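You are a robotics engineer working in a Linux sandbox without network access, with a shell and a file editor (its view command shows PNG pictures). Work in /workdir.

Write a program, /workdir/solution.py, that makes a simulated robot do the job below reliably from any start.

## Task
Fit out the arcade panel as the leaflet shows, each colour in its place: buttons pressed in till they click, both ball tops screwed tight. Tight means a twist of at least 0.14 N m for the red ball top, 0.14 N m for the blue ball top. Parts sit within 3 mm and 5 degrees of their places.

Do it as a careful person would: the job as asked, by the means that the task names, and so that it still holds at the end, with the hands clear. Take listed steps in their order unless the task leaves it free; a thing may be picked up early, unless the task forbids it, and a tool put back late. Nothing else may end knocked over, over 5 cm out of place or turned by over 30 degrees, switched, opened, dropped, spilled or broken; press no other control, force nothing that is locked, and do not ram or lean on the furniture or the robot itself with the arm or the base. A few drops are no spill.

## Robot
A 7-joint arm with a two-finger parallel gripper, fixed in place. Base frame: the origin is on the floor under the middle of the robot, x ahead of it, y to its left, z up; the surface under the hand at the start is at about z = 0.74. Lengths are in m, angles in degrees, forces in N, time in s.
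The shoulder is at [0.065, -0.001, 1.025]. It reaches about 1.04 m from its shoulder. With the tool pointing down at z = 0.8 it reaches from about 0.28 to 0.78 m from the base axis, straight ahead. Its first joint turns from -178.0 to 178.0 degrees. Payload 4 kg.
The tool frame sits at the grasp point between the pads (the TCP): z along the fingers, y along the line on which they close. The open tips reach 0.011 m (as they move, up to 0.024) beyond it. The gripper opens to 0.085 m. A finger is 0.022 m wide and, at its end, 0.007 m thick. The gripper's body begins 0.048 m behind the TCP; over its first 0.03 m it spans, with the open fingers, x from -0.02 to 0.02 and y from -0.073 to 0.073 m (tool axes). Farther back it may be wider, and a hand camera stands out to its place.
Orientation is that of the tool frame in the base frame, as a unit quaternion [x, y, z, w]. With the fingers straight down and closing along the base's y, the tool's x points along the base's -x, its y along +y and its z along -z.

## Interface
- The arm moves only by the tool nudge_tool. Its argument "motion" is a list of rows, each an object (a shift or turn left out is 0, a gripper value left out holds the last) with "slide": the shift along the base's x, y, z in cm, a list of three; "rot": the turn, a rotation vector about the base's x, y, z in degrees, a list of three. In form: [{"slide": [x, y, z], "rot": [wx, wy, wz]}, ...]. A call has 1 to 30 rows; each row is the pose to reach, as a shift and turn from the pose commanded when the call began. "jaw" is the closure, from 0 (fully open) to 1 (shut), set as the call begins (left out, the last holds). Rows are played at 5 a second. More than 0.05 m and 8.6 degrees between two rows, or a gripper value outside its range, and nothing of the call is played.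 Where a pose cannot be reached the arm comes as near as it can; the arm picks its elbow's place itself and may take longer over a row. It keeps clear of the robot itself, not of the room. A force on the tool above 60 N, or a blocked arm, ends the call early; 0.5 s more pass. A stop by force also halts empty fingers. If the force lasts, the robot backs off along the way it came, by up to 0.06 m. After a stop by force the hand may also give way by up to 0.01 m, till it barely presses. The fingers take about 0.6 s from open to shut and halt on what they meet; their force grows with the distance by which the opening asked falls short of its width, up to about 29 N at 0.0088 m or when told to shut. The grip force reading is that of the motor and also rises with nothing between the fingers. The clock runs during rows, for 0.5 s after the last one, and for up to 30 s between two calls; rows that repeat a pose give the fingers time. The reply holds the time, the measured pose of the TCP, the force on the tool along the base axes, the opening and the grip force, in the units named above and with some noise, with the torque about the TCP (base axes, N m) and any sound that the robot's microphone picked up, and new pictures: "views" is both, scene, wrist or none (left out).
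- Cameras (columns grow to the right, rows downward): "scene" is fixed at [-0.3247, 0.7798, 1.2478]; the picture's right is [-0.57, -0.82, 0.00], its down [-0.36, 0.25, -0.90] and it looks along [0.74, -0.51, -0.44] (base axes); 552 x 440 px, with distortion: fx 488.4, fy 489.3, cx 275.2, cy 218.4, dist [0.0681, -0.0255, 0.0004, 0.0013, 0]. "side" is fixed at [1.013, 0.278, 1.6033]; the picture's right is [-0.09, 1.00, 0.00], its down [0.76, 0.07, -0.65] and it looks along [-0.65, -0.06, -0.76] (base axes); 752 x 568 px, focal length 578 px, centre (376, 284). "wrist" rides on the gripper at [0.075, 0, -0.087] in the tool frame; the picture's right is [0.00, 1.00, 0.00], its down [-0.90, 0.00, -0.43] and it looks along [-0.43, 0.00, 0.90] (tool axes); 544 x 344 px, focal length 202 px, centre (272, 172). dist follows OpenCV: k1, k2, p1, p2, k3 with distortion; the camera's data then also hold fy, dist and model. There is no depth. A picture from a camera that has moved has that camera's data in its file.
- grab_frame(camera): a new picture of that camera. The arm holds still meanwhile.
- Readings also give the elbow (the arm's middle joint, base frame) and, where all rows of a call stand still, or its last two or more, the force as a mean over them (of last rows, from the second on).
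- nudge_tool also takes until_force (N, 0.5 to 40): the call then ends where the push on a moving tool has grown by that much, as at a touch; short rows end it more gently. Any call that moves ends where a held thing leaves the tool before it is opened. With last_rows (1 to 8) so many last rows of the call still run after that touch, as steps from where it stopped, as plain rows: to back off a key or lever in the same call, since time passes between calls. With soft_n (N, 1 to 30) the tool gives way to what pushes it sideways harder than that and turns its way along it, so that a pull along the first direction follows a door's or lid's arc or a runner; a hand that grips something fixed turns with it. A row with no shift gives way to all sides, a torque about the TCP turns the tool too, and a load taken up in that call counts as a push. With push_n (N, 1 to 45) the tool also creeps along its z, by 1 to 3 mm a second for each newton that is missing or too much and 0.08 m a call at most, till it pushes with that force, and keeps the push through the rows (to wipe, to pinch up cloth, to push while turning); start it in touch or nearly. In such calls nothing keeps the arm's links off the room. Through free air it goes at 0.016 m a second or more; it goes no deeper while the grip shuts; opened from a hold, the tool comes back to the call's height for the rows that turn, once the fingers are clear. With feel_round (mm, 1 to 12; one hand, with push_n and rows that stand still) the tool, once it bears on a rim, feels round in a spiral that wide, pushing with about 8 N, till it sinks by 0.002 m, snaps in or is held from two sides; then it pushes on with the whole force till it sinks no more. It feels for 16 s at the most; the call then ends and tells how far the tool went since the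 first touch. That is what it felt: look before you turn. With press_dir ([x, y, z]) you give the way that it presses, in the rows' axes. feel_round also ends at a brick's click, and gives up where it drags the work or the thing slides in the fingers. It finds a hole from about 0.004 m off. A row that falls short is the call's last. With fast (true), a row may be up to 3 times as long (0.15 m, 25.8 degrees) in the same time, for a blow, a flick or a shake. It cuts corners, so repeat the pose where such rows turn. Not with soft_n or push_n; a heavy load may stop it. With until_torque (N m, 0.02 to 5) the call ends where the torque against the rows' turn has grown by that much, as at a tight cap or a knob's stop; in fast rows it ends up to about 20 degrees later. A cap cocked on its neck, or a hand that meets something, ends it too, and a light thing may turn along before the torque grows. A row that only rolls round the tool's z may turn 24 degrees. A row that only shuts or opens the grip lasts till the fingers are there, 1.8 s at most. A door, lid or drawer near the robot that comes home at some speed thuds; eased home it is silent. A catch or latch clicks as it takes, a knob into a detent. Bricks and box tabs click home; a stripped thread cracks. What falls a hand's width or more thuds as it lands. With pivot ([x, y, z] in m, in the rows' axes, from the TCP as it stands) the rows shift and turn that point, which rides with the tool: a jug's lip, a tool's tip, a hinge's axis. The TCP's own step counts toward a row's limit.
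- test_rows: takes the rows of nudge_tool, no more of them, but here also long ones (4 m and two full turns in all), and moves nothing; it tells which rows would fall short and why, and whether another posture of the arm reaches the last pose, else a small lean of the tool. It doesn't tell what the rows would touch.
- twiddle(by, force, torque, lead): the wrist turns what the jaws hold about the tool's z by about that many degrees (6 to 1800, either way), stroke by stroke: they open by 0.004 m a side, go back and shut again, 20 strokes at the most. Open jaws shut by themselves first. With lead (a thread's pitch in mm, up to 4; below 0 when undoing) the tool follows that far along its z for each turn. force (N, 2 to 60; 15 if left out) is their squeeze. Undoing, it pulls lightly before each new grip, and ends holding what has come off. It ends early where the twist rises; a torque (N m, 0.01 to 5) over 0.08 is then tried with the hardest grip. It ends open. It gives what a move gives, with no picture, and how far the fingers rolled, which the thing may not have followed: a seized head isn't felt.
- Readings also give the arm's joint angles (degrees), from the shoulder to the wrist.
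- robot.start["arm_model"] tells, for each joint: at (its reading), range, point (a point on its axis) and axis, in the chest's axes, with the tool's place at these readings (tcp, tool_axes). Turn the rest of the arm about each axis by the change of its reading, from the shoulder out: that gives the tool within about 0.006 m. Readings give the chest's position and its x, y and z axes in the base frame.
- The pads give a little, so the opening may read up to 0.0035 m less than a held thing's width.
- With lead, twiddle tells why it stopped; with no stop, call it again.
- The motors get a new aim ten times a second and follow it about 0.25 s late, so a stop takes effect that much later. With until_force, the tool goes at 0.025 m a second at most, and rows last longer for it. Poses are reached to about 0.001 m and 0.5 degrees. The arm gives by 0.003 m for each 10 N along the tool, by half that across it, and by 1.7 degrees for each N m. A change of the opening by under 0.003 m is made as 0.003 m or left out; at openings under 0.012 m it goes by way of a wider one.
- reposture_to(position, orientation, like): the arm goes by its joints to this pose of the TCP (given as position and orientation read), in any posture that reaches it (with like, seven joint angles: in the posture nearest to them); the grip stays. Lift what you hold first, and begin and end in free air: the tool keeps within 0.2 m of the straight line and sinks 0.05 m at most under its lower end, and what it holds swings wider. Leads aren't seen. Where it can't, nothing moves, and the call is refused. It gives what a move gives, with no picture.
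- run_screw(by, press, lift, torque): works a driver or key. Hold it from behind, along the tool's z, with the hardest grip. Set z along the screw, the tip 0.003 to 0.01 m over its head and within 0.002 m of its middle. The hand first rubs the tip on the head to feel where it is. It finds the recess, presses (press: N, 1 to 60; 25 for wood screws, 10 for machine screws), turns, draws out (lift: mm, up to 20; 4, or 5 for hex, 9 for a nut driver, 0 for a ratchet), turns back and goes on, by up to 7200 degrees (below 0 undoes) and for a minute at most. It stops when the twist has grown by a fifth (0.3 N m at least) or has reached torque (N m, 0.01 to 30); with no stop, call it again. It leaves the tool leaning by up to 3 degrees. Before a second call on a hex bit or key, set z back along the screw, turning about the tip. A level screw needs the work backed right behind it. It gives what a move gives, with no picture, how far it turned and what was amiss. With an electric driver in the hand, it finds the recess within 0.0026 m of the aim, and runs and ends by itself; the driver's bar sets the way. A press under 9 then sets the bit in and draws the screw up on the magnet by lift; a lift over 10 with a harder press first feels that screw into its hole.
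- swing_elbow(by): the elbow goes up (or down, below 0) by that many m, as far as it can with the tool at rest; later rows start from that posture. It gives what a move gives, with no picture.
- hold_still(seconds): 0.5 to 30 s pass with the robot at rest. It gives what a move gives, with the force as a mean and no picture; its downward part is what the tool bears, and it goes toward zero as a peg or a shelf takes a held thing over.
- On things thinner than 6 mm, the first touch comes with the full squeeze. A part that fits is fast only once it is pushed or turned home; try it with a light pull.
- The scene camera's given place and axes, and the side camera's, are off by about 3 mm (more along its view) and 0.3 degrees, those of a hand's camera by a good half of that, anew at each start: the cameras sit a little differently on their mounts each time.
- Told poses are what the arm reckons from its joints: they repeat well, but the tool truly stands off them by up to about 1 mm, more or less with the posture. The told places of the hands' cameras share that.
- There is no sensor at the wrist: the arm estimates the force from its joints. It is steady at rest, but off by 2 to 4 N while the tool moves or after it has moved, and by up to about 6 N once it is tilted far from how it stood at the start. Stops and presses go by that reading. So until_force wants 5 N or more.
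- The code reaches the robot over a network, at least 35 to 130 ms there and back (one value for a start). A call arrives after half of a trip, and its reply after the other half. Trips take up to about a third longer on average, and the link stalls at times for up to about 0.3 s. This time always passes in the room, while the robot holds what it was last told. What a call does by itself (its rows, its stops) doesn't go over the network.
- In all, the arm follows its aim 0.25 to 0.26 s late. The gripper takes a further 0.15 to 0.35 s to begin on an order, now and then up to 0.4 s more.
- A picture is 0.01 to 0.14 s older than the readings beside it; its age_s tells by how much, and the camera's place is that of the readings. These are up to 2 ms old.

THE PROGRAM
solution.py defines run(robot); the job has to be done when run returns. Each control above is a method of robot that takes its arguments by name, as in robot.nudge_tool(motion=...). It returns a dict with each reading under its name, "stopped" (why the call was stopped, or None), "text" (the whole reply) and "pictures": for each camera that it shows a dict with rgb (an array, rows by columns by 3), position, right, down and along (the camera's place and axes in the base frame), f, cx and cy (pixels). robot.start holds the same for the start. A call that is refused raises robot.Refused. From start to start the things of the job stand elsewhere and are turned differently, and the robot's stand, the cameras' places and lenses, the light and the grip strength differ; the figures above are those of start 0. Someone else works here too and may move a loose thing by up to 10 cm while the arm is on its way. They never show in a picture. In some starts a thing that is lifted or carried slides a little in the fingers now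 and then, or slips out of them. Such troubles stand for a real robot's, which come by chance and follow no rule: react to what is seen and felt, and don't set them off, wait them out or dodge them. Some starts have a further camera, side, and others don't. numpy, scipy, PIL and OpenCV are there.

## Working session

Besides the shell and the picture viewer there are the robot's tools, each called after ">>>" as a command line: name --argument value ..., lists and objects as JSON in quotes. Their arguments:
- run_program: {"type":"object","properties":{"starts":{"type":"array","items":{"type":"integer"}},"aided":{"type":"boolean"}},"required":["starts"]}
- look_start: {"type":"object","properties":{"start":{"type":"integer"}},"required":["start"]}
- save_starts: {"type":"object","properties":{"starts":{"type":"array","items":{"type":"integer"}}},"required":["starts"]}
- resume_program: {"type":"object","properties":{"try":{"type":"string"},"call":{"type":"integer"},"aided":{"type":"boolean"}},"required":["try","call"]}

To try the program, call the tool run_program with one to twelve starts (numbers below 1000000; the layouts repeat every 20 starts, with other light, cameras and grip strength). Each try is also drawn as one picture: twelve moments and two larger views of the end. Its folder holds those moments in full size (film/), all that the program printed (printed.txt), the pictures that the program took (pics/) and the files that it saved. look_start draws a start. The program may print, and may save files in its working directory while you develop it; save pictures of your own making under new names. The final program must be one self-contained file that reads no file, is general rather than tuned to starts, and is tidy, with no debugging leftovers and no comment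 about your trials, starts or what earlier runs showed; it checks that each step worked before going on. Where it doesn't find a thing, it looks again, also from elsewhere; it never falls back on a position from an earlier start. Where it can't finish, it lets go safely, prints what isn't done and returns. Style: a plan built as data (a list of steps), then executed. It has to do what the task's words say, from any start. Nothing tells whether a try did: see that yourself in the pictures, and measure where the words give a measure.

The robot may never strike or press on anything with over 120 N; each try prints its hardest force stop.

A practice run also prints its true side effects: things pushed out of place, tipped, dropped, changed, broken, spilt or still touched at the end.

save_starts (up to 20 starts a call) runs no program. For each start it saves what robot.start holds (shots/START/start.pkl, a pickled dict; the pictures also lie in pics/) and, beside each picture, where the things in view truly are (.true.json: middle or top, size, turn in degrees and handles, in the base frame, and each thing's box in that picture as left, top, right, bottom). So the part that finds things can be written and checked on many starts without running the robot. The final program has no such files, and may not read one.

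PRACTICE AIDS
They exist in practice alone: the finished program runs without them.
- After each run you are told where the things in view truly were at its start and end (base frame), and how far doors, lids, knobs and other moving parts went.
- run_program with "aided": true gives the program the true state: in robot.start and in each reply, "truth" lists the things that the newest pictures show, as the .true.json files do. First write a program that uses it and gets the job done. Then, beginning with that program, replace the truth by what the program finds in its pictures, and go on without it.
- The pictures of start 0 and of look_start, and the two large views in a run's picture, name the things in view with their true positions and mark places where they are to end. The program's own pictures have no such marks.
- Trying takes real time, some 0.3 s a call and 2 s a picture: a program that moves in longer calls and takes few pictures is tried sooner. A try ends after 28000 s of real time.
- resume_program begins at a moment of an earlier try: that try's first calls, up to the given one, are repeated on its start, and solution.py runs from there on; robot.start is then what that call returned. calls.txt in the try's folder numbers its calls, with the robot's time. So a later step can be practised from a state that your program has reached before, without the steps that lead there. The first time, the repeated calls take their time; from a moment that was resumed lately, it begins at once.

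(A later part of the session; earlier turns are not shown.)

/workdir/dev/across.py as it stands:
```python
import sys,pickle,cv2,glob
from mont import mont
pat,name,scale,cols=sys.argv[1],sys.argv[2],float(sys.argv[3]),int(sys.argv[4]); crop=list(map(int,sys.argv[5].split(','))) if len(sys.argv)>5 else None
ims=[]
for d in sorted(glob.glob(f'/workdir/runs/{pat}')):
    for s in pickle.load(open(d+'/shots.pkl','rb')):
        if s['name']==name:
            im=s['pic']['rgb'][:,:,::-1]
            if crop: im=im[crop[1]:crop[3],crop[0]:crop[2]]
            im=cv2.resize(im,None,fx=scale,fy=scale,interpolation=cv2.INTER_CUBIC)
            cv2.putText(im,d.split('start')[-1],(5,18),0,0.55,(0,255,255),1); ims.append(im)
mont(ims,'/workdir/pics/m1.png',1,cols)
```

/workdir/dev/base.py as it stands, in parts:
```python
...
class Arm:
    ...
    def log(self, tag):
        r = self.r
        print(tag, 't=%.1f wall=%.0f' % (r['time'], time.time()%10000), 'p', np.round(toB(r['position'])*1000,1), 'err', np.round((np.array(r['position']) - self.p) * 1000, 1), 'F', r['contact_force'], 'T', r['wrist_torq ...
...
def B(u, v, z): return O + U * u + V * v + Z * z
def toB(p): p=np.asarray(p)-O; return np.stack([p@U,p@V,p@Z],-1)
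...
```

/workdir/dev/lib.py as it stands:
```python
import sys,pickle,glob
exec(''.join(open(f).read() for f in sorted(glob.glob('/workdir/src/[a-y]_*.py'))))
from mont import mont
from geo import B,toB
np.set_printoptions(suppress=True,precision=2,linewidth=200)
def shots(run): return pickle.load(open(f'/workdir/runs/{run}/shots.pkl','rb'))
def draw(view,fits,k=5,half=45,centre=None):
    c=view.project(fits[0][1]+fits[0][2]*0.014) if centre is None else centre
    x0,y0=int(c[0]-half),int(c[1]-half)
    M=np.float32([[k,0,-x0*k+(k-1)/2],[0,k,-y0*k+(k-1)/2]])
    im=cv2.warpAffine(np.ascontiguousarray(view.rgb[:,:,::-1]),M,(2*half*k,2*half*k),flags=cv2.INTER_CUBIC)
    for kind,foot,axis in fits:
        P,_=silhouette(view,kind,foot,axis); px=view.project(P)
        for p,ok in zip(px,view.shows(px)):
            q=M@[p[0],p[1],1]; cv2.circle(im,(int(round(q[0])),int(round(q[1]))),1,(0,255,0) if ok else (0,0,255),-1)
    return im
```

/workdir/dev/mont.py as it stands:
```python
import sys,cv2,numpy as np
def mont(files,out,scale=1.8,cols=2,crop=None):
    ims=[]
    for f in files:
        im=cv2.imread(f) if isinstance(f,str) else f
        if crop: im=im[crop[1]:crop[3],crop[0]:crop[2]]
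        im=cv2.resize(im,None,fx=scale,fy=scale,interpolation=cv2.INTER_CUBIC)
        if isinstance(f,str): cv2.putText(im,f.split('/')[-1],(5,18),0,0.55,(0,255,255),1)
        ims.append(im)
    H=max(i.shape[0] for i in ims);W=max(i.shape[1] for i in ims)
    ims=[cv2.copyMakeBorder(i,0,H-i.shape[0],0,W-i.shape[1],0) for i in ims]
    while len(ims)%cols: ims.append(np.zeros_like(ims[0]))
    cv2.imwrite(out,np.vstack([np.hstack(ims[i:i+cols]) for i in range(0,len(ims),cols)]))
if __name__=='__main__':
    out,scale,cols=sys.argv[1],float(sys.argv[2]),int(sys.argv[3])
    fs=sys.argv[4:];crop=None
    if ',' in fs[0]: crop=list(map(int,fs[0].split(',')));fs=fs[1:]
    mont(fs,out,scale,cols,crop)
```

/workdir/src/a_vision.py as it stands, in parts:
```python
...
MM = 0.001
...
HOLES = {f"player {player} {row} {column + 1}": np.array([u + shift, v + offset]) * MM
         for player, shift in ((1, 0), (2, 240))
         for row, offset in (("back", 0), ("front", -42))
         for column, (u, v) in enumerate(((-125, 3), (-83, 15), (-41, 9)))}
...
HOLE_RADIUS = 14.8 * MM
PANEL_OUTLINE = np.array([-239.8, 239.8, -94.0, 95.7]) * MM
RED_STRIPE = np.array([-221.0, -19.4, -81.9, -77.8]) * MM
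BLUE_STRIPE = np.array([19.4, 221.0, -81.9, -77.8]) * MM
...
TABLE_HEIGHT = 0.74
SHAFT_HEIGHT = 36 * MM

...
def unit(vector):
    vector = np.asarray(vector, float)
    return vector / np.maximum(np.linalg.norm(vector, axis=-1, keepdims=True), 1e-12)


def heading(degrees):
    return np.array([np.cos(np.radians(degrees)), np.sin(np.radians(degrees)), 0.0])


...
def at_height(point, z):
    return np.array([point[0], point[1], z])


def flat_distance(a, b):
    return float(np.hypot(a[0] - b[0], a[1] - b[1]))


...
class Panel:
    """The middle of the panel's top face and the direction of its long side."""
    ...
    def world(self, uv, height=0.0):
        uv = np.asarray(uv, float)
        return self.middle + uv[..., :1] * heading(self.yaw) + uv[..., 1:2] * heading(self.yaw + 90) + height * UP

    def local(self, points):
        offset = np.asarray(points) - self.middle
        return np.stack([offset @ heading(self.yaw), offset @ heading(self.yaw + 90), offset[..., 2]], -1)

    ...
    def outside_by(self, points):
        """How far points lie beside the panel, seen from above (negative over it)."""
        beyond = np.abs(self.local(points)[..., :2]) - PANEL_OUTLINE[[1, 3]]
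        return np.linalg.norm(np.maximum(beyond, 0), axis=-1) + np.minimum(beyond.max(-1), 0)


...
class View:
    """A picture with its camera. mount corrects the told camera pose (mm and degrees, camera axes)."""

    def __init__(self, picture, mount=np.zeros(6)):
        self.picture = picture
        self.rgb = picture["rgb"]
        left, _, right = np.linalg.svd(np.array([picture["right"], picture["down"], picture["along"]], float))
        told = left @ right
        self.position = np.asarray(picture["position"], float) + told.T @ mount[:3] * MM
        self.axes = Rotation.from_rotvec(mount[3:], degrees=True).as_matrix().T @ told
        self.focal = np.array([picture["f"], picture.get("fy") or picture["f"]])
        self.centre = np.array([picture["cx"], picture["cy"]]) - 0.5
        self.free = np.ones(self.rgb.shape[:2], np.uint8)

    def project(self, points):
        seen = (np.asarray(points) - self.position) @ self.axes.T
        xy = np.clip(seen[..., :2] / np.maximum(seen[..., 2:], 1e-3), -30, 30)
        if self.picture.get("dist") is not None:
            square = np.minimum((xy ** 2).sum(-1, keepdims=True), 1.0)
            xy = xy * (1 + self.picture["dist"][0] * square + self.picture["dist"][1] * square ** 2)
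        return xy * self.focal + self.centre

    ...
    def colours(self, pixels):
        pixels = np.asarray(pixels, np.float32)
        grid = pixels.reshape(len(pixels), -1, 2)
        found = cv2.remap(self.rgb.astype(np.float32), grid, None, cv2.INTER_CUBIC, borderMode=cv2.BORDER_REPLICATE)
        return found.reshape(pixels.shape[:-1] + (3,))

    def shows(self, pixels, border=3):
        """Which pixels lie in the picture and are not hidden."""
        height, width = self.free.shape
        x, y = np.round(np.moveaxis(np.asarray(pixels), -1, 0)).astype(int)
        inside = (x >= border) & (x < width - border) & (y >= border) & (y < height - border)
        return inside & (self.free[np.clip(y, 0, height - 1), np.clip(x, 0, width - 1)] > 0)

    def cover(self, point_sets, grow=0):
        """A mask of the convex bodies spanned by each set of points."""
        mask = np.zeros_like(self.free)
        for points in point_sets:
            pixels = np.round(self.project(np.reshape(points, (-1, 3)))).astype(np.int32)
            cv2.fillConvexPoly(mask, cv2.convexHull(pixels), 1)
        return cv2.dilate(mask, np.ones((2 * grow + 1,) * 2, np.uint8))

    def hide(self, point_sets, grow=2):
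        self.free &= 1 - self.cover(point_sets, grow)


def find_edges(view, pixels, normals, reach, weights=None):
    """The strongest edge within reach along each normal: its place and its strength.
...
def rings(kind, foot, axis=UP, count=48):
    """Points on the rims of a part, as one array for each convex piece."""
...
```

View /workdir/pics/m2.png

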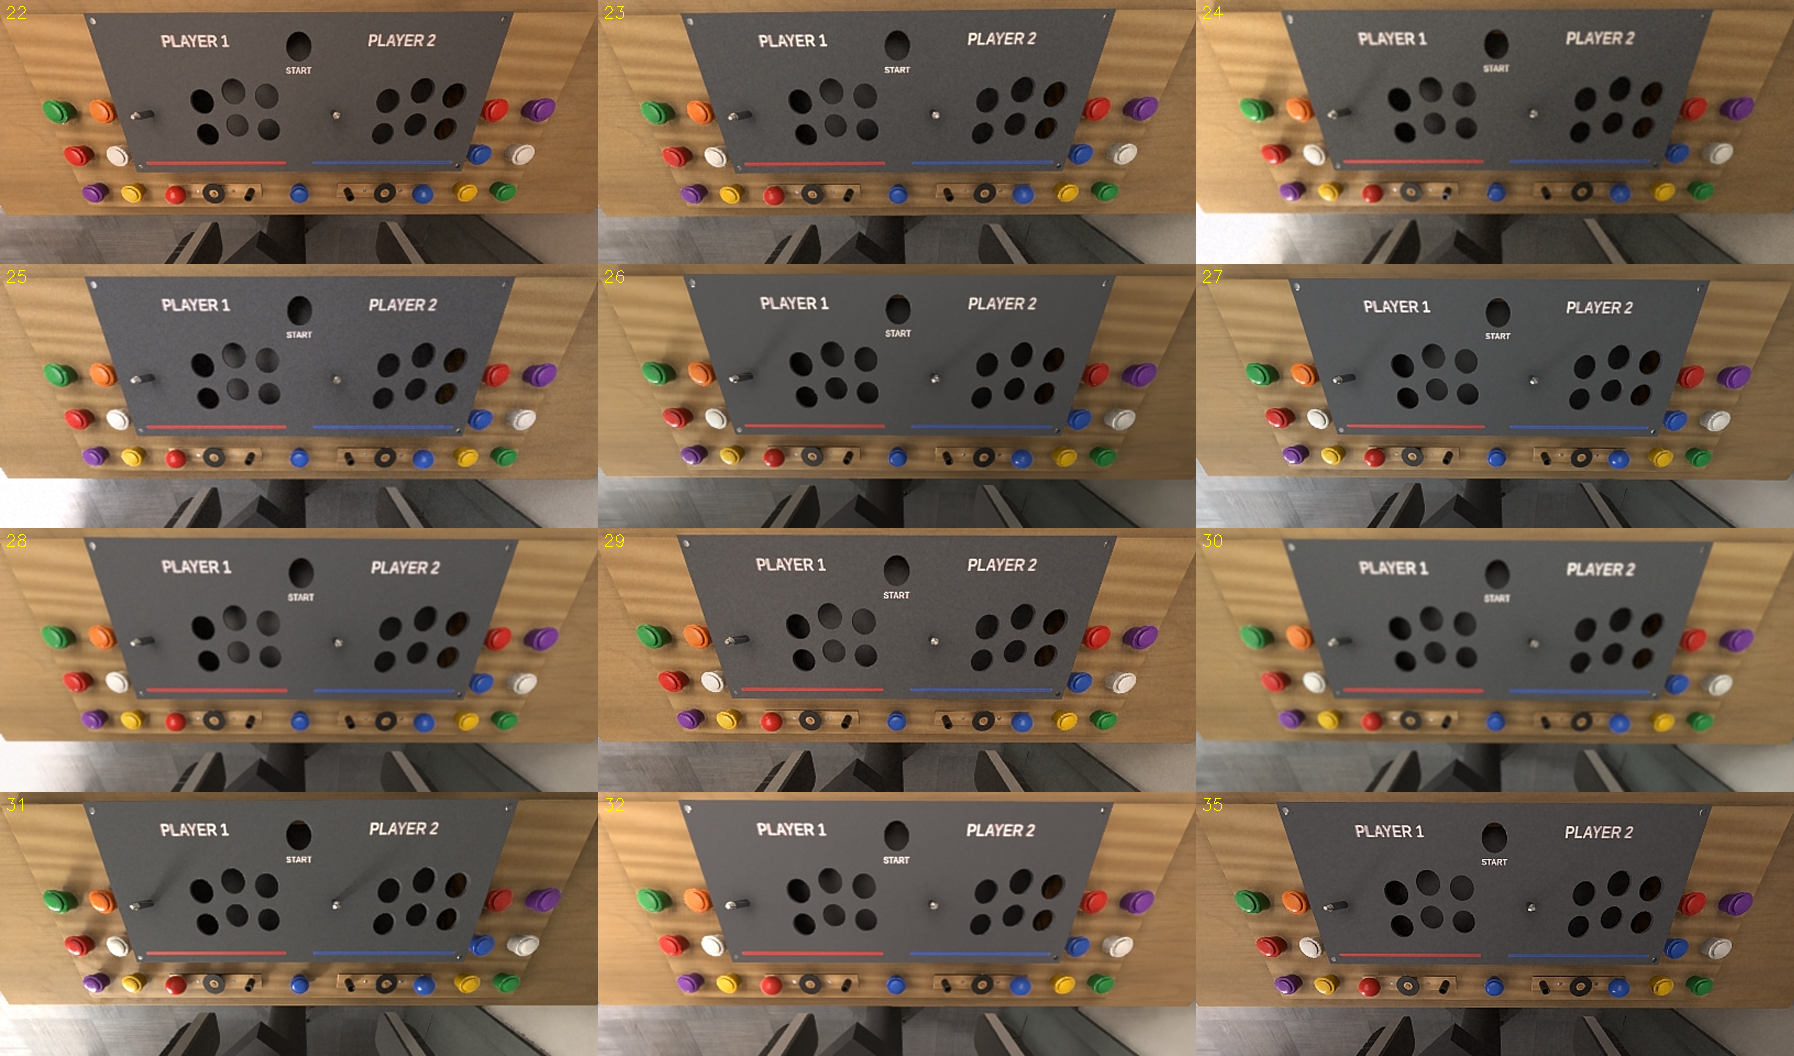

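View /workdir/pics/m1.png

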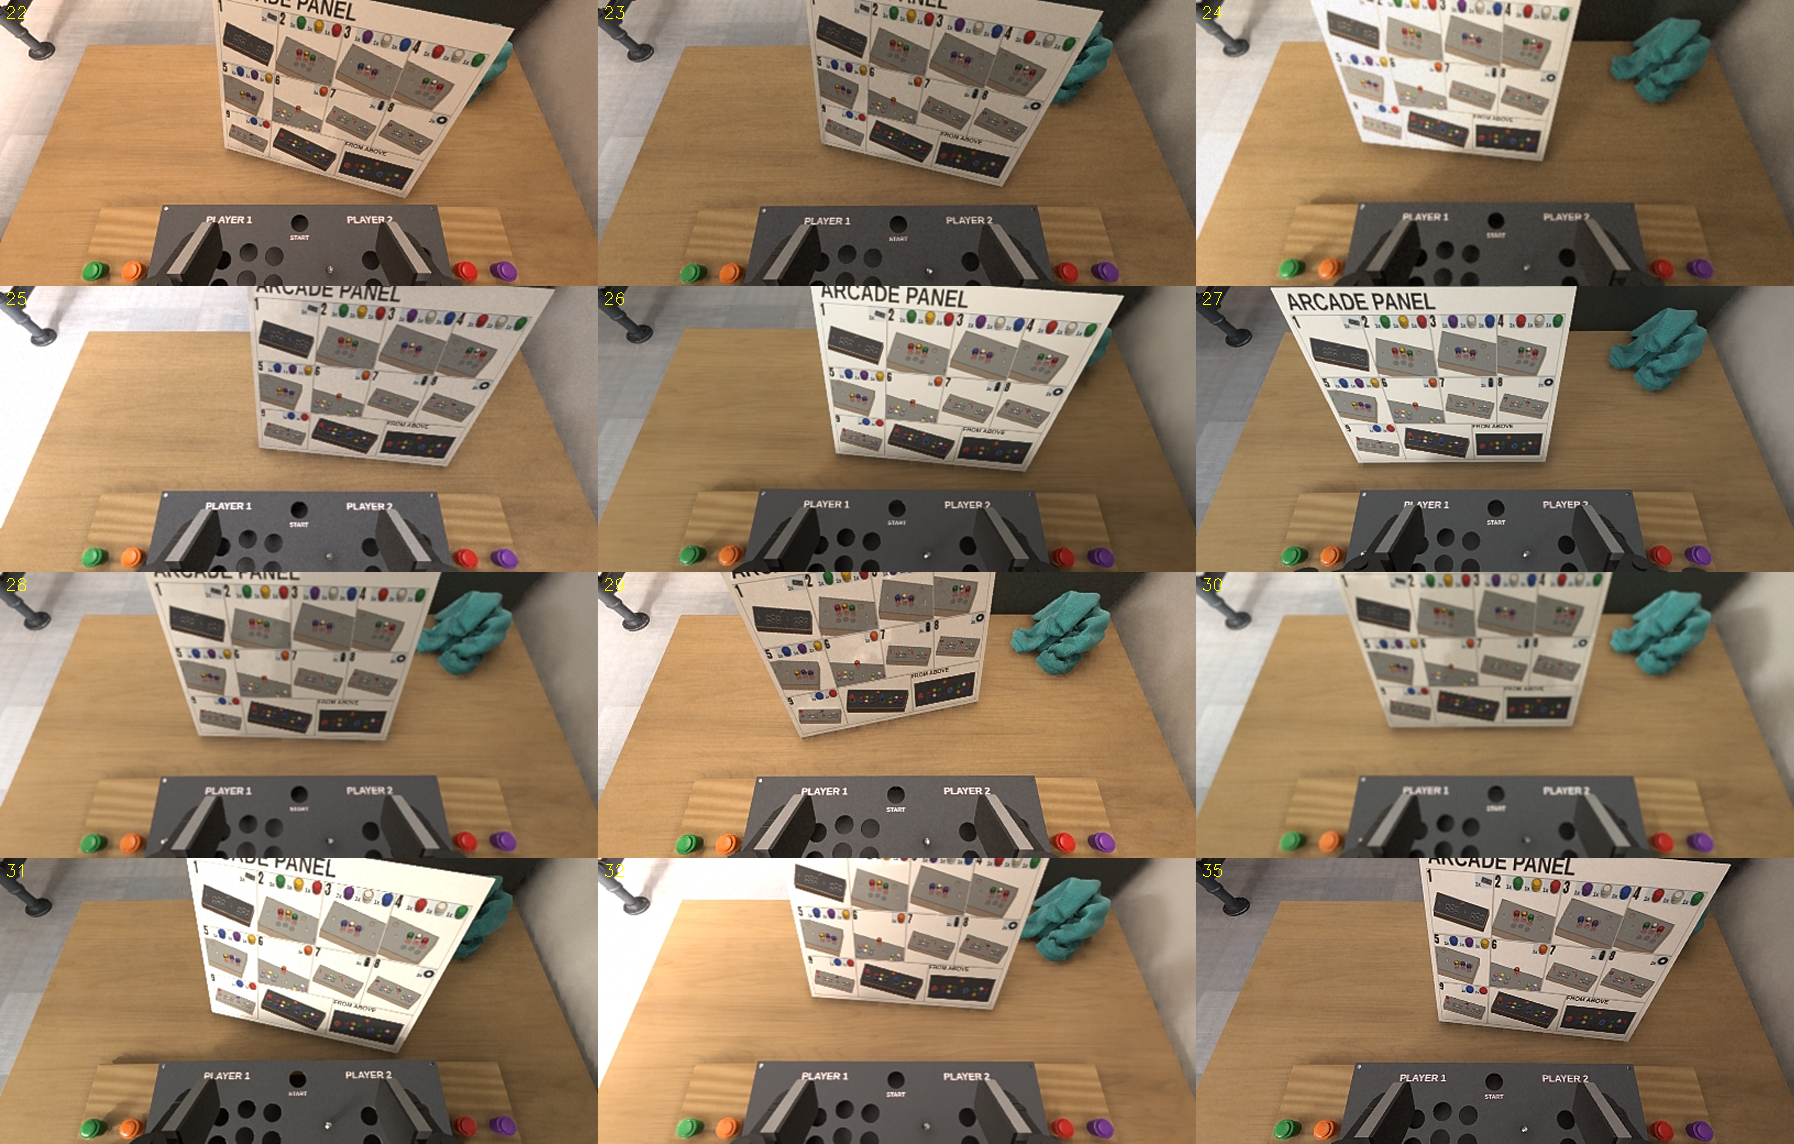

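```bash
cd /workdir/dev && cat > t5.py <<'E'
from lib import *
T={'blue':[(0,0),(300,71)],'yellow':[(-300,1),(300,1)],'purple':[(-370,1),(370,141)],'white':[(-300,71),(370,71)],'red':[(-370,71),(300,141)],'orange':[(-300,141)],'green':[(-370,141),(370,1)]}
panel=Panel(B(-0.0002,0.1553,0.827),-45)
out={}
for d in sorted(glob.glob('../runs/008*')):
    S={s['name']:s for s in shots(d.split('/')[-1])}
    v=View(S['over']['pic'])
    uv=np.stack(np.meshgrid(np.arange(-200,200,5),np.arange(-72,-58,3)),-1).reshape(-1,2)*MM
    grey=np.median(v.colours(v.project(panel.world(uv))),0)
    gain=grey.mean()/grey
    print(d[-2:],grey)
    for n in('left','right','white','ball','sleeve'):
        v=View(S[n]['pic']); rgb=v.rgb.astype(np.float32)*gain/grey.mean()*75/255
        hsv=cv2.cvtColor(rgb.astype(np.float32),cv2.COLOR_RGB2HSV); hsv[...,0]=(hsv[...,0]+30)%360-30
        ok=np.zeros((344,544),bool); ok[:190]=1
        ok&=v.cover([panel.world(np.array([[a,b] for a in(-.24,.24) for b in(-.095,.095)]),h) for h in (0,)]+[np.vstack([panel.world(np.array([[a,b] for a in(-.24,.24) for b in(-.095,.095)]),h) for h in (0,-.07)])],3)==0
        allm=np.zeros((344,544),bool)
        items=[(c,'button',B(u/1e3,w/1e3,.757)) for c,ps in T.items() for u,w in ps]+[('sleeve','sleeve',B(s*.089,0,.763)) for s in(1,-1)]+[('disc','disc',B(s*.155,0,.773)) for s in(1,-1)]+[('rball','ball',B(-.221,0,.763)),('bball','ball',B(.221,0,.763))]
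        for c,k,f in items:
            m=v.cover(rings(k,f)); allm|=cv2.dilate(m,np.ones((9,9)))>0
            m=(cv2.erode(m,np.ones((7,7) if k!='sleeve' else (5,5)))>0)&ok
            if m.sum()>20: out.setdefault(c,[]).append(hsv[m])
        m=(v.cover([np.array([B(a,b,.757) for a in(-.4,.4) for b in(-.03,.25)])])>0)&ok&~allm
        out.setdefault('wood',[]).append(hsv[m])
for c,l in out.items():
    a=np.vstack(l); print('%7s'%c,*[np.percentile(a[:,k],[1,5,25,50,75,95,99]).round(2) for k in range(3)])
E
python3 t5.py; python3 across.py '008*' white 1.1 3 0,0,544,240
```

```text
22 [86.15 76.72 70.64]
23 [77.03 73.25 70.66]
24 [75.53 72.01 68.41]
25 [91.06 88.93 90.89]
26 [73.52 72.09 70.29]
27 [76.77 77.99 78.68]
28 [85.87 83.3  81.64]
29 [85.34 79.57 76.54]
30 [81.2  81.28 79.07]
31 [86.56 82.99 82.14]
32 [92.04 86.56 84.63]
35 [70.61 67.09 66.53]
   blue [219.44 220.33 221.43 222.52 224.3  232.23 255.26] [0.23 0.43 0.64 0.71 0.75 0.85 0.94] [0.13 0.22 0.37 0.48 0.57 0.68 0.76]
 yellow [31.69 34.15 41.14 44.17 45.61 52.21 59.94] [0.37 0.59 0.76 0.85 0.91 1.   1.  ] [0.24 0.3  0.52 0.74 0.83 0.92 0.99]
 purple [-25.18  10.28 279.27 280.27 281.41 303.67 325.18] [0.25 0.38 0.49 0.55 0.59 0.66 0.88] [0.16 0.2  0.39 0.51 0.59 0.71 0.86]
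  white [ 28.55  31.15  35.82  40.71  51.05 189.54 207.84] [0.02 0.04 0.06 0.08 0.1  0.29 0.52] [0.29 0.4  0.7  0.81 0.9  0.98 1.07]
    red [ 0.    2.13  2.99  3.49  4.26 15.93 29.12] [0.43 0.53 0.68 0.74 0.8  0.9  1.  ] [0.24 0.28 0.54 0.7  0.8  0.89 0.99]
 orange [18.71 20.75 22.74 24.09 25.36 28.32 31.38] [0.44 0.55 0.71 0.79 0.85 0.92 1.  ] [0.39 0.51 0.74 0.82 0.87 0.98 0.99]
  green [ 58.7  113.73 127.01 129.27 130.9  132.78 133.98] [0.23 0.28 0.41 0.51 0.6  0.67 0.8 ] [0.23 0.33 0.48 0.57 0.65 0.75 0.88]
 sleeve [ -5.12  11.94  26.25  30.15  33.1   45.35 214.51] [0.02 0.08 0.29 0.42 0.54 0.8  1.  ] [0.   0.02 0.1  0.12 0.16 0.26 0.44]
   disc [-15.49   4.57  23.14  30.31  34.25  53.81  80.69] [0.02 0.04 0.07 0.11 0.35 0.53 0.73] [0.11 0.13 0.15 0.2  0.28 0.55 0.68]
  rball [ 2.05  2.71  3.57  4.32  5.59  9.98 19.73] [0.41 0.56 0.77 0.83 0.87 0.91 0.94] [0.27 0.32 0.48 0.61 0.73 0.85 0.93]
   wood [29.28 30.44 32.05 33.17 34.39 36.05 37.33] [0.38 0.41 0.44 0.46 0.48 0.51 0.55] [0.23 0.29 0.4  0.5  0.59 0.7  0.79]
  bball [220.76 221.25 222.18 222.87 223.8  225.28 226.55] [0.44 0.51 0.64 0.69 0.71 0.74 0.75] [0.28 0.32 0.41 0.49 0.57 0.67 0.79]
```

View /workdir/pics/m1.png

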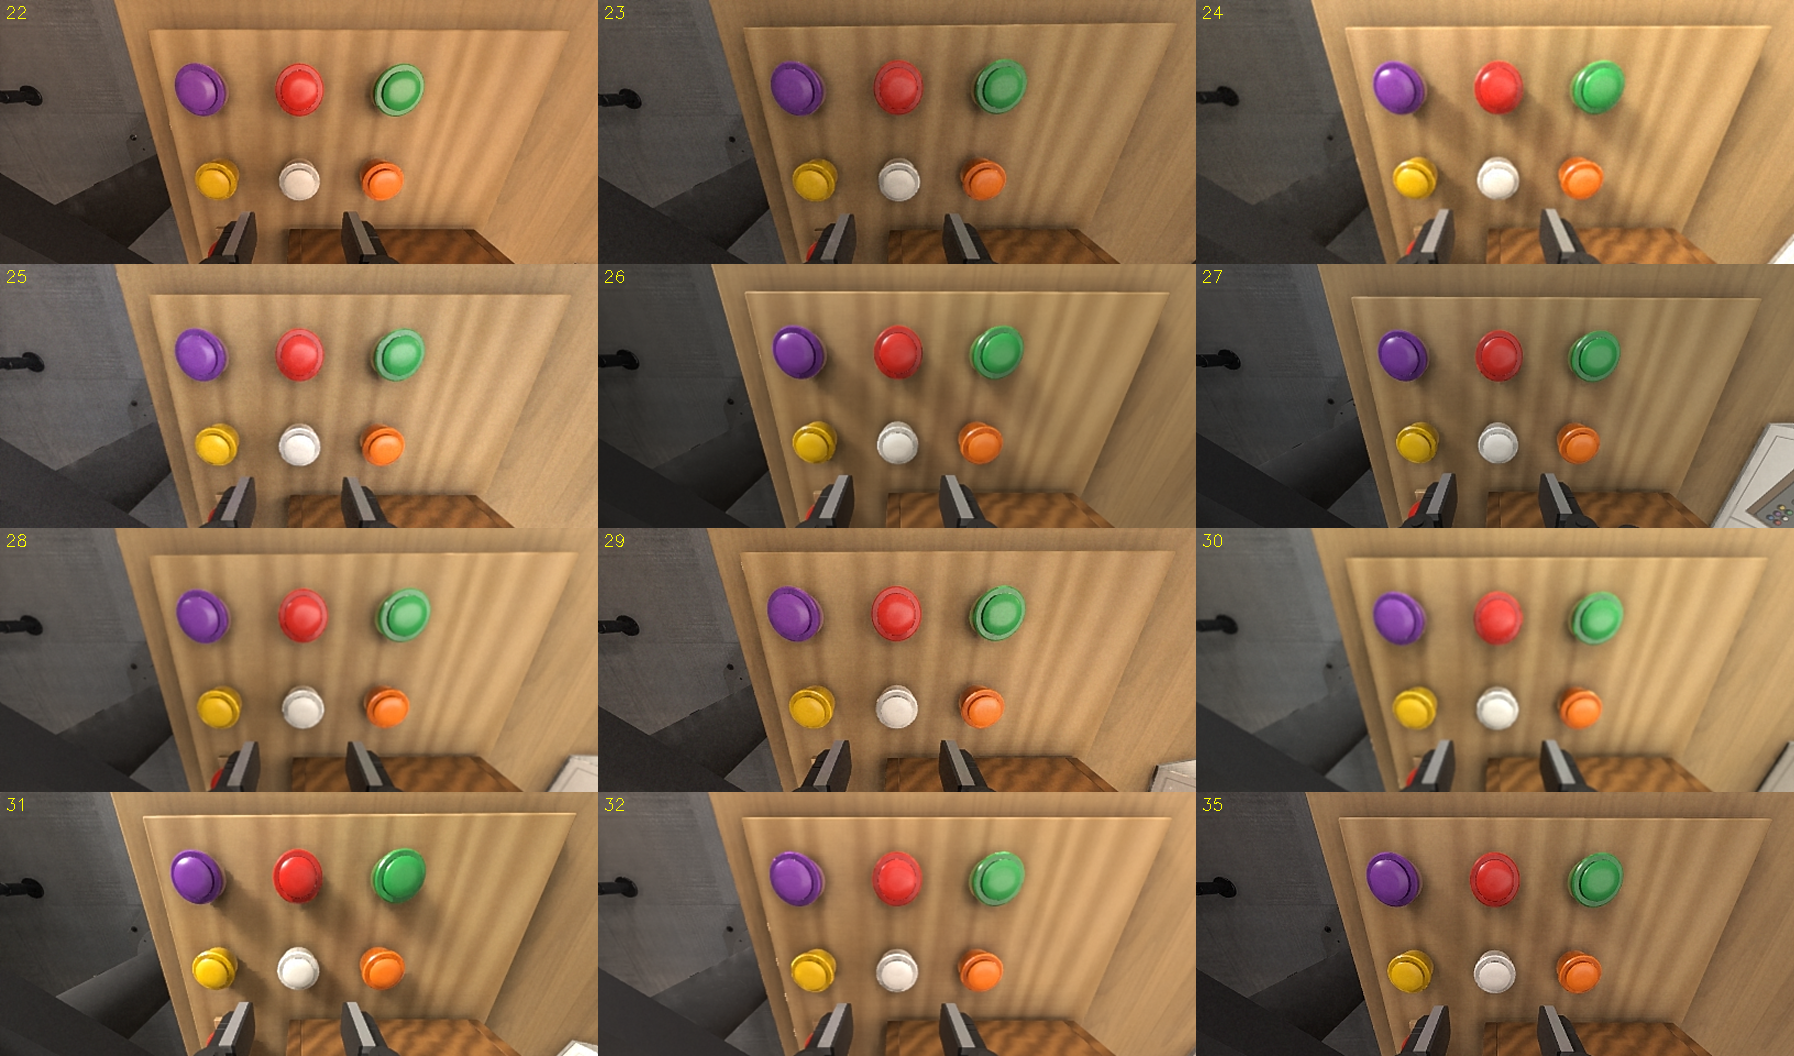

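```bash
cd /workdir && cat > src/b_panel.py <<'E'


# ---------------------------------------------------------------- finding the panel

def panel_pattern(yaw, cell):
    """How the panel looks from above, in three layers: grey amid wood, the two stripes, the holes."""
    ticks = np.arange(-round(0.29 / cell), round(0.29 / cell) + 1) * cell
    model = Panel(np.zeros(3), yaw)
    points = np.stack([*np.meshgrid(ticks, ticks), np.zeros((len(ticks),) * 2)], -1)
    uv, beside = model.local(points)[..., :2], model.outside_by(points)

    def mean_over(region):
        return region / region.sum()

    def stripe(box):
        along = (uv[..., 0] > box[0]) & (uv[..., 0] < box[1])
        return mean_over(along * np.exp(-0.5 * ((uv[..., 1] - box[2:].mean()) / cell) ** 2))

    to_hole = np.linalg.norm(uv[:, :, None] - np.array(list(HOLES.values())), axis=-1).min(-1)
    return np.stack([mean_over((beside > 0) & (beside < 0.025)) - mean_over(beside < 0),
                     stripe(RED_STRIPE) - stripe(BLUE_STRIPE),
                     mean_over(abs(to_hole - 0.02) < 0.004) - mean_over(to_hole < 0.013)], -1).astype(np.float32)


def panel_layers(view, grid):
    """The three layers of panel_pattern as a view shows them on a level grid; nil where it shows nothing."""
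    pixels = view.project(grid)
    rgb = cv2.GaussianBlur(np.maximum(view.colours(pixels), 1), (0, 0), 0.6)
    warmth = (rgb[..., 0] - rgb[..., 2]) / (rgb.sum(-1) + 20)
    light = np.log(rgb.sum(-1) + 20)
    layers = np.stack([np.clip((warmth - 0.1) * 7, -0.5, 0.5),
                       np.clip((warmth - cv2.medianBlur(warmth, 5)) * 8, -0.8, 0.8),
                       np.clip((light - cv2.GaussianBlur(light, (0, 0), 4)) * 3, -0.8, 0.4)], -1)
    return layers * view.shows(pixels)[..., None]


def guess_panel(views, around, span, levels, cell=4 * MM):
    """The pose, within span of a point and on one of the levels, in which the views look most like the panel."""
    ticks = np.arange(-span - 0.3, span + 0.3, cell)
    x, y = np.meshgrid(around[0] + ticks, around[1] + ticks)
    maps = [sum(panel_layers(view, np.stack([x, y, np.full_like(x, z)], -1)) for view in views) for z in levels]

    def best_of(yaws):
        found = []
        for yaw in yaws:
            pattern = panel_pattern(yaw, cell)
            for z, layers in zip(levels, maps):
                _, score, _, corner = cv2.minMaxLoc(cv2.matchTemplate(layers.astype(np.float32), pattern, cv2.TM_CCORR))
                column, row = np.array(corner) + len(pattern) // 2
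                found.append((score, Panel(np.array([x[row, column], y[row, column], z]), yaw)))
        return max(found, key=lambda entry: entry[0])[1]

    return best_of(best_of(np.arange(-180, 180, 4.0)).yaw + np.arange(-3, 3.1, 0.75))


def panel_edges():
    """Edges on the panel's top: places, outward normals, the colour change across them, and the side to see
    them from (a wall lies next to the rim of a hole or of the panel, and blurs it from the other side)."""
    edges = []
    for centre in HOLES.values():
        for angle in range(0, 360, 15):
            normal = heading(angle)[:2]
            edges.append((centre + HOLE_RADIUS * normal, normal, (0.33, 0.33, 0.33), -1))
    for (left, right, front, back), change, side, counts in (
            (RED_STRIPE, (-1, 0, 0), 0, (25, 2)), (BLUE_STRIPE, (0, 0, -1), 0, (25, 2)),
            (PANEL_OUTLINE, (1, 0, -1), 1, (50, 20))):
        for share in (np.arange(counts[0]) + 0.5) / counts[0]:
            edges += [((left + share * (right - left), v), (0, sign), change, side) for v, sign in ((front, -1), (back, 1))]
        for share in (np.arange(counts[1]) + 0.5) / counts[1]:
            edges += [((u, front + share * (back - front)), (sign, 0), change, side) for u, sign in ((left, -1), (right, 1))]
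    return [np.array(column, float) for column in zip(*edges)]


def match_panel_edges(view, panel, reach):
    """The panel's edges as found in a view: places on the panel, pixels, normals, and how many were due."""
    places, outward, changes, sides = panel_edges()
    points = panel.world(places)
    pixels = view.project(points)
    along = unit(view.project(panel.world(places + 0.1 * MM * outward[:, ::-1] * [1, -1])) - pixels)
    normals = along[:, ::-1] * [1, -1]
    normals *= np.sign(((view.project(panel.world(places + 0.1 * MM * outward)) - pixels) * normals).sum(1))[:, None]
    facing = ((points - view.position) * (panel.world(places + outward) - points)).sum(1)
    due = view.shows(pixels, border=6) & (facing * sides >= 0)
    if not due.any():
        return places[due], pixels[due], normals[due], 0
    found, strength = find_edges(view, pixels[due], normals[due], reach, changes[due])
    clear = strength > 3
    return places[due][clear], found[clear], normals[due][clear], int(due.sum())


def fit_panel(views, panel, freedom, mount_freedom=(0,) * 6, reaches=(8, 4, 2, 2)):
    """Move the panel (x, y, z in mm, yaw) and the camera's mount till the panel's edges match in all views.

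    The freedoms tell by how much each figure may be off. Returns the panel, the mount and the share that matches.
    """
    freedom = np.concatenate([freedom, mount_freedom])
    change, share = np.zeros(10), 0.0

    def posed(figures):
        shift = figures * freedom
        return panel.moved(shift[:4]), [view.remounted(view.mount + shift[4:]) for view in views]

    for reach in reaches:
        moved, cameras = posed(change)
        matches = [match_panel_edges(view, moved, reach) for view in cameras]

        def gaps(figures):
            trial, trial_cameras = posed(figures)
            return np.concatenate([((view.project(trial.world(places)) - pixels) * normals).sum(1)
                                   for view, (places, pixels, normals, _) in zip(trial_cameras, matches)])

        change = least_squares(lambda figures: np.append(gaps(figures), 0.7 * figures), change,
                               loss="soft_l1", f_scale=0.15 * reach, max_nfev=20).x
        share = float((np.abs(gaps(change)) < 0.8).sum() / max(sum(match[3] for match in matches), 40))
    moved, cameras = posed(change)
    return moved, cameras[0].mount, share
E
python3 - <<'E'
import re
s=open('/workdir/src/a_vision.py').read()
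s=s.replace('''    def __init__(self, picture, mount=np.zeros(6)):
        self.picture = picture
        self.rgb = picture["rgb"]
''','''    def __init__(self, picture, mount=np.zeros(6), free=None):
        self.picture, self.mount = picture, mount
        self.rgb = picture["rgb"]
''').replace('''        self.free = np.ones(self.rgb.shape[:2], np.uint8)
''','''        self.free = np.ones(self.rgb.shape[:2], np.uint8) if free is None else free

    def remounted(self, mount):
        return View(self.picture, mount, self.free)
''')
open('/workdir/src/a_vision.py','w').write(s)
E
cat > dev/t6.py <<'E'
from lib import *
import time
true=B(-0.0002,0.1553,0.827)
for s in range(20):
    st=pickle.load(open(f'/workdir/shots/{s}/start.pkl','rb'))
    V={k:View(p) for k,p in st['pictures'].items()}; V['wrist'].free[190:]=0
    out=[]
    for ks in (('scene','wrist'),('scene',),('wrist',)) if s%3==0 else (('scene','wrist'),('scene','wrist','side')):
        t=time.time(); p=guess_panel([V[k] for k in ks],(0.1,0),0.8,[0.827])
        out.append('%s %.0f %.1f (%.1fs)'%('+'.join(ks),flat_distance(p.middle,true)*1000,p.yaw,time.time()-t))
    print(s,*out,sep=' | ')
E
cd dev; python3 t6.py
```

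```text
0 | scene+wrist 9 -45.5 (7.7s) | scene 9 -45.5 (7.5s) | wrist 427 -88.8 (7.7s)
1 | scene+wrist 3 -45.5 (8.5s) | scene+wrist+side 1 -44.8 (8.6s)
2 | scene+wrist 4 -45.5 (8.1s) | scene+wrist+side 1 -45.5 (8.3s)
3 | scene+wrist 15 -45.5 (8.4s) | scene 18 -45.5 (6.6s) | wrist 1 -44.8 (5.4s)
4 | scene+wrist 17 -44.0 (8.2s) | scene+wrist+side 1 -45.5 (6.6s)
5 | scene+wrist 8 -44.0 (7.1s) | scene+wrist+side 1 -45.5 (5.7s)
6 | scene+wrist 1 -44.8 (6.6s) | scene 4 -45.5 (6.5s) | wrist 1 -44.8 (5.1s)
7 | scene+wrist 9 -44.8 (5.6s) | scene+wrist+side 1 -45.5 (5.8s)
8 | scene+wrist 4 -44.8 (5.8s) | scene+wrist+side 4 -44.8 (5.4s)
9 | scene+wrist 5 -45.5 (5.8s) | scene 5 -45.5 (5.8s) | wrist 487 -92.8 (5.6s)
10 | scene+wrist 8 -45.5 (8.5s) | scene+wrist+side 8 -44.8 (8.5s)
11 | scene+wrist 1 -45.5 (8.9s) | scene+wrist+side 1 -45.5 (8.7s)
12 | scene+wrist 6 -44.0 (8.4s) | scene 16 -45.5 (8.3s) | wrist 1 -44.8 (7.6s)
13 | scene+wrist 4 -46.2 (5.6s) | scene+wrist+side 4 -45.5 (5.6s)
14 | scene+wrist 1 -45.5 (5.6s) | scene+wrist+side 1 -45.5 (5.8s)
15 | scene+wrist 4 -45.5 (5.4s) | scene 5 -44.8 (5.3s) | wrist 1 -45.5 (5.1s)
16 | scene+wrist 3 -44.8 (5.0s) | scene+wrist+side 3 -45.5 (5.3s)
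17 | scene+wrist 4 -45.5 (5.4s) | scene+wrist+side 1 -44.8 (5.3s)
18 | scene+wrist 8 -44.0 (5.7s) | scene 12 -45.5 (6.4s) | wrist 4 -45.5 (6.7s)
19 | scene+wrist 8 -44.8 (5.5s) | scene+wrist+side 5 -45.5 (5.6s)
```

```bash
cd /workdir && cat >> src/a_vision.py <<'E'


def tip_reach(opening):
    """How far the fingertips stand beyond the TCP."""
    return (24 - 13 * (opening / FULL_OPENING) ** 2.6) * MM


def box(x, y, z):
    return np.array([(a, b, c) for a in x for b in y for c in z], float)


def finger_bodies(opening):
    """The corners of both fingers, in the tool's axes."""
    tip, inner = tip_reach(opening), opening / 2
    finger = np.concatenate([box((-0.011, 0.011), (inner, inner + 0.007), (tip,)),
                             box((-0.012, 0.012), (inner, inner + 0.013), (tip - 0.02,)),
                             box((-0.014, 0.014), (inner, inner + 0.024), (tip - 0.045,))])
    return [finger, finger * [1, -1, 1]]


def wrist_view(picture, position, rotation, opening, mount):
    """A view from the wrist camera, with the gripper masked out."""
    view = View(picture, mount)
    knuckles = box((-0.02, 0.02), (-0.12, 0.12), (-0.07, tip_reach(opening) - 0.038))
    view.hide([position + rotation.apply(body) for body in finger_bodies(opening) + [knuckles]], grow=1)
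    view.free[int(view.project(position + rotation.apply([0.02, 0, -0.035]))[1]):] = 0
    return view
E
sed -i 's/^SHAFT_HEIGHT = 36 \* MM/SHAFT_HEIGHT = 36 * MM\nFULL_OPENING = 0.085/' src/a_vision.py
cat >> dev/lib.py <<'E'
def wv(s,mount=np.zeros(6)): return wrist_view(s['pic'],np.array(s['position']),Rotation.from_quat(s['orientation']),s['opening'],mount)
def showmask(v):
    im=v.rgb[:,:,::-1].copy(); im[v.free==0]=(im[v.free==0]*0.6+np.array([60,0,60])).astype(np.uint8); return im
E
cat > dev/t7.py <<'E'
from lib import *
import time
M={}
for d in sorted(glob.glob('../runs/008*')):
    S={s['name']:s for s in shots(d.split('/')[-1])}
    t=time.time()
    v=wv(S['over']); p=Panel(B(0.004,0.150,0.832),-44.0)
    p,m,sh=fit_panel([v],p,(15,15,15,2),reaches=(8,4,2)); 
    V=[wv(S[k]) for k in('over','cal0','cal1','cal2','cal3','cal4')]
    z=S['closed']
    p0=Panel(at_height(p.middle,0.827),p.yaw)
    p2,m,sh2=fit_panel(V,p0,(5,5,0.05,1),(2,2,3,.3,.3,.3))
    per=[]
    for w in V+[wv(S['closed']),wv(S['ball']),wv(S['left'])]:
        q,_,s3=fit_panel([w.remounted(m)],p2,(2,2,0,0.05),reaches=(3,2)); per.append('%4.1f,%4.1f'%tuple(p2.local(q.middle)[:2]*1000))
    tr=[t_ for t_ in (S['over']['truth'] or []) if 'sleeve' in t_['name']] if S['over']['truth'] else None
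    print(d[-2:],toB(p.middle)*1000,'%.2f |'%sh,toB(p2.middle)*1000,'%.2f'%p2.yaw,m,'%.2f'%sh2,'%.1fs'%(time.time()-t));print('      ',*per)
    M[d[-2:]]=(p2.middle,p2.yaw,m)
pickle.dump(M,open('cal008.pkl','wb'))
mont([showmask(wv(S[k],m)) for k in('cal0','white','sleeve','closed')],'../pics/m1.png',1.5,2)
E
cd dev; python3 t7.py
```

```text
22 [ -0.02 155.66 826.66] 0.91 | [  0.4  155.12 827.  ] -45.02 [-0.01  0.33 -0.08 -0.04  0.02  0.11] 0.92 0.6s
       -0.0, 0.1  0.0,-0.1 -0.0, 0.1  0.1,-0.1 -0.1, 0.1  0.1,-0.0  0.1, 0.0  0.4,-0.2 -0.1, 0.2
23 [  0.53 156.26 830.02] 0.89 | [ -1.03 155.51 827.  ] -44.92 [-0.74 -0.55  3.28  0.04 -0.3   0.45] 0.89 0.8s
        0.1, 0.1 -0.1,-0.0 -0.1,-0.0  0.1,-0.0  0.1,-0.0 -0.2,-0.0 -0.1, 0.0 -0.3, 0.3 -0.1, 0.4
24 [  1.44 157.84 827.71] 0.79 | [  0.75 156.01 827.  ] -45.05 [-0.93  0.78  0.64 -0.17 -0.06  0.14] 0.80 0.6s
       -0.2,-0.0  0.2,-0.0 -0.0, 0.0 -0.0,-0.0 -0.2, 0.1  0.1,-0.1 -0.1, 0.1 -0.2,-0.0 -0.1, 0.0
25 [ -0.04 154.39 827.68] 0.86 | [  0.13 155.28 827.  ] -45.00 [ 0.6   0.03  0.4   0.2  -0.09  0.04] 0.89 0.9s
        0.0, 0.1 -0.0, 0.0 -0.0,-0.0 -0.1,-0.0  0.1, 0.1 -0.0,-0.0  0.1, 0.3  0.2, 0.0  0.2,-0.0
26 [ -0.39 156.33 827.74] 0.89 | [ -0.41 155.52 827.  ] -45.07 [ 0.64  0.03  0.44 -0.09 -0.17  0.07] 0.88 0.8s
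       -0.2, 0.1  0.2,-0.2  0.0, 0.3  0.3,-0.1 -0.3, 0.0 -0.3, 0.0 -0.1, 0.0  0.3, 0.0 -0.1,-0.2
27 [  1.39 154.49 822.33] 0.91 | [ -0.66 155.53 827.  ] -44.97 [-1.82  1.   -4.86 -0.02  0.   -0.16] 0.92 0.9s
       -0.1, 0.0 -0.0,-0.0 -0.0, 0.1  0.2,-0.1  0.1, 0.1 -0.1,-0.0  0.0, 0.1 -0.3, 0.3 -0.2, 0.2
28 [  0.31 156.2  829.06] 0.78 | [ -1.1  156.02 827.  ] -44.93 [-2.44 -0.84  1.72 -0.04  0.12  0.08] 0.84 0.8s
       -0.1,-0.0  0.1,-0.0  0.1, 0.1 -0.1,-0.1 -0.0, 0.2 -0.2,-0.1  0.1, 0.1 -0.2,-0.2 -0.1, 0.1
29 [ -1.31 158.76 830.92] 0.91 | [ -0.16 156.11 827.  ] -45.02 [ 1.2   0.6   4.69 -0.01 -0.05  0.09] 0.91 0.9s
       -0.0, 0.0  0.1,-0.1 -0.1,-0.0  0.1, 0.0 -0.1,-0.1 -0.1, 0.1 -0.3,-0.2  0.4, 0.0 -0.0,-0.2
30 [  1.32 155.92 827.34] 0.68 | [ -0.31 155.9  827.  ] -45.02 [-1.31 -0.63 -0.22 -0.11 -0.04  0.  ] 0.76 0.9s
        0.1, 0.0 -0.1,-0.0 -0.1, 0.0  0.1,-0.0  0.0, 0.0  0.1, 0.0 -0.1, 0.0  0.1,-0.1  0.7, 0.0
31 [ -0.17 159.78 829.09] 0.78 | [ -1.08 156.7  827.  ] -44.93 [ 2.1   0.53  2.38 -0.27 -0.45 -0.12] 0.85 1.0s
        0.0, 0.1  0.0,-0.1  0.2, 0.3 -0.1,-0.1 -0.2, 0.1 -0.2, 0.0 -0.3,-0.3 -0.1,-0.4 -0.7,-0.0
32 [ -0.73 158.73 829.04] 0.91 | [ -0.14 156.45 827.  ] -44.98 [ 0.19  0.39  2.41 -0.15  0.11 -0.13] 0.92 1.0s
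       -0.0, 0.0  0.0, 0.0 -0.1,-0.1  0.0, 0.0 -0.0,-0.1  0.0, 0.0  0.1, 0.0 -0.2, 0.2 -0.2, 0.2
35 [ -1.24 156.14 830.34] 0.94 | [ -0.68 155.16 827.  ] -44.94 [ 0.25  0.09  3.61  0.12  0.12 -0.18] 0.90 1.1s
       -0.0, 0.0  0.0,-0.0  0.0,-0.0  0.1, 0.1 -0.1,-0.2 -0.1, 0.2 -0.1,-0.1 -0.0,-0.1  0.4, 0.1
```

View /workdir/pics/m1.png

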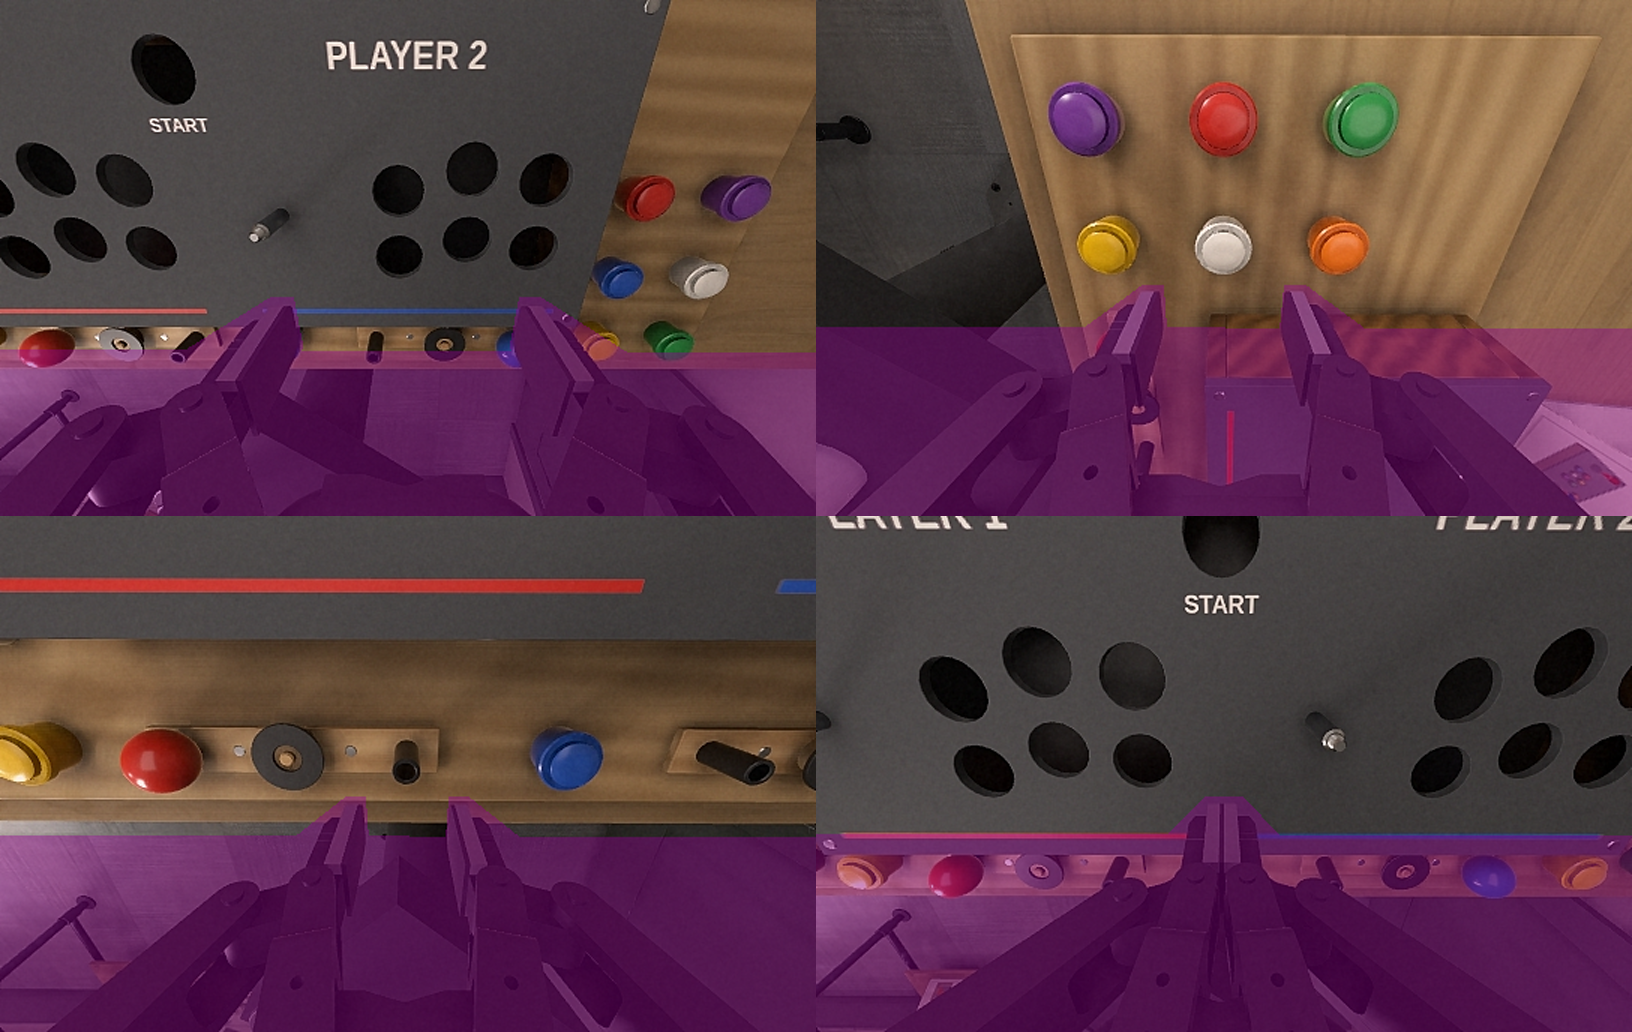

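```bash
cd /workdir/dev && cat > t8.py <<'E'
from lib import *
S={s['name']:s for s in shots('004_start0')}
ims=[]
for k in('show1','show2'):
    s=S[k]; v=View(s['pic']); R=Rotation.from_quat(s['orientation']); p=np.array(s['position'])
    im=cv2.resize(v.rgb[:,:,::-1],None,fx=2,fy=2,interpolation=cv2.INTER_CUBIC); im=np.clip(255*(im/255.)**0.55,0,255).astype(np.uint8)
    for z in range(-120,31,10):
        for a in range(-100,101,10):
            q=v.project(p+R.apply(np.array([0,a,z] if k=='show1' else [a,0,z])*MM))*2+0.5
            cv2.circle(im,tuple(int(x) for x in q),3 if a%50==0 and z%50==0 else 1,(0,255,255),-1)
    c=(v.project(p)*2).astype(int); print(c,s['opening'],R.inv().apply(v.position-p))
    ims.append(im[0:800,max(c[0]-450,0):c[0]+450])
mont(ims,'../pics/m1.png',1,2)
E
python3 t8.py
```

```text
[558  48] 0.0339 [-0.25 -0.39 -0.03]
[559  48] 0.0339 [ 0.39 -0.25 -0.03]
```

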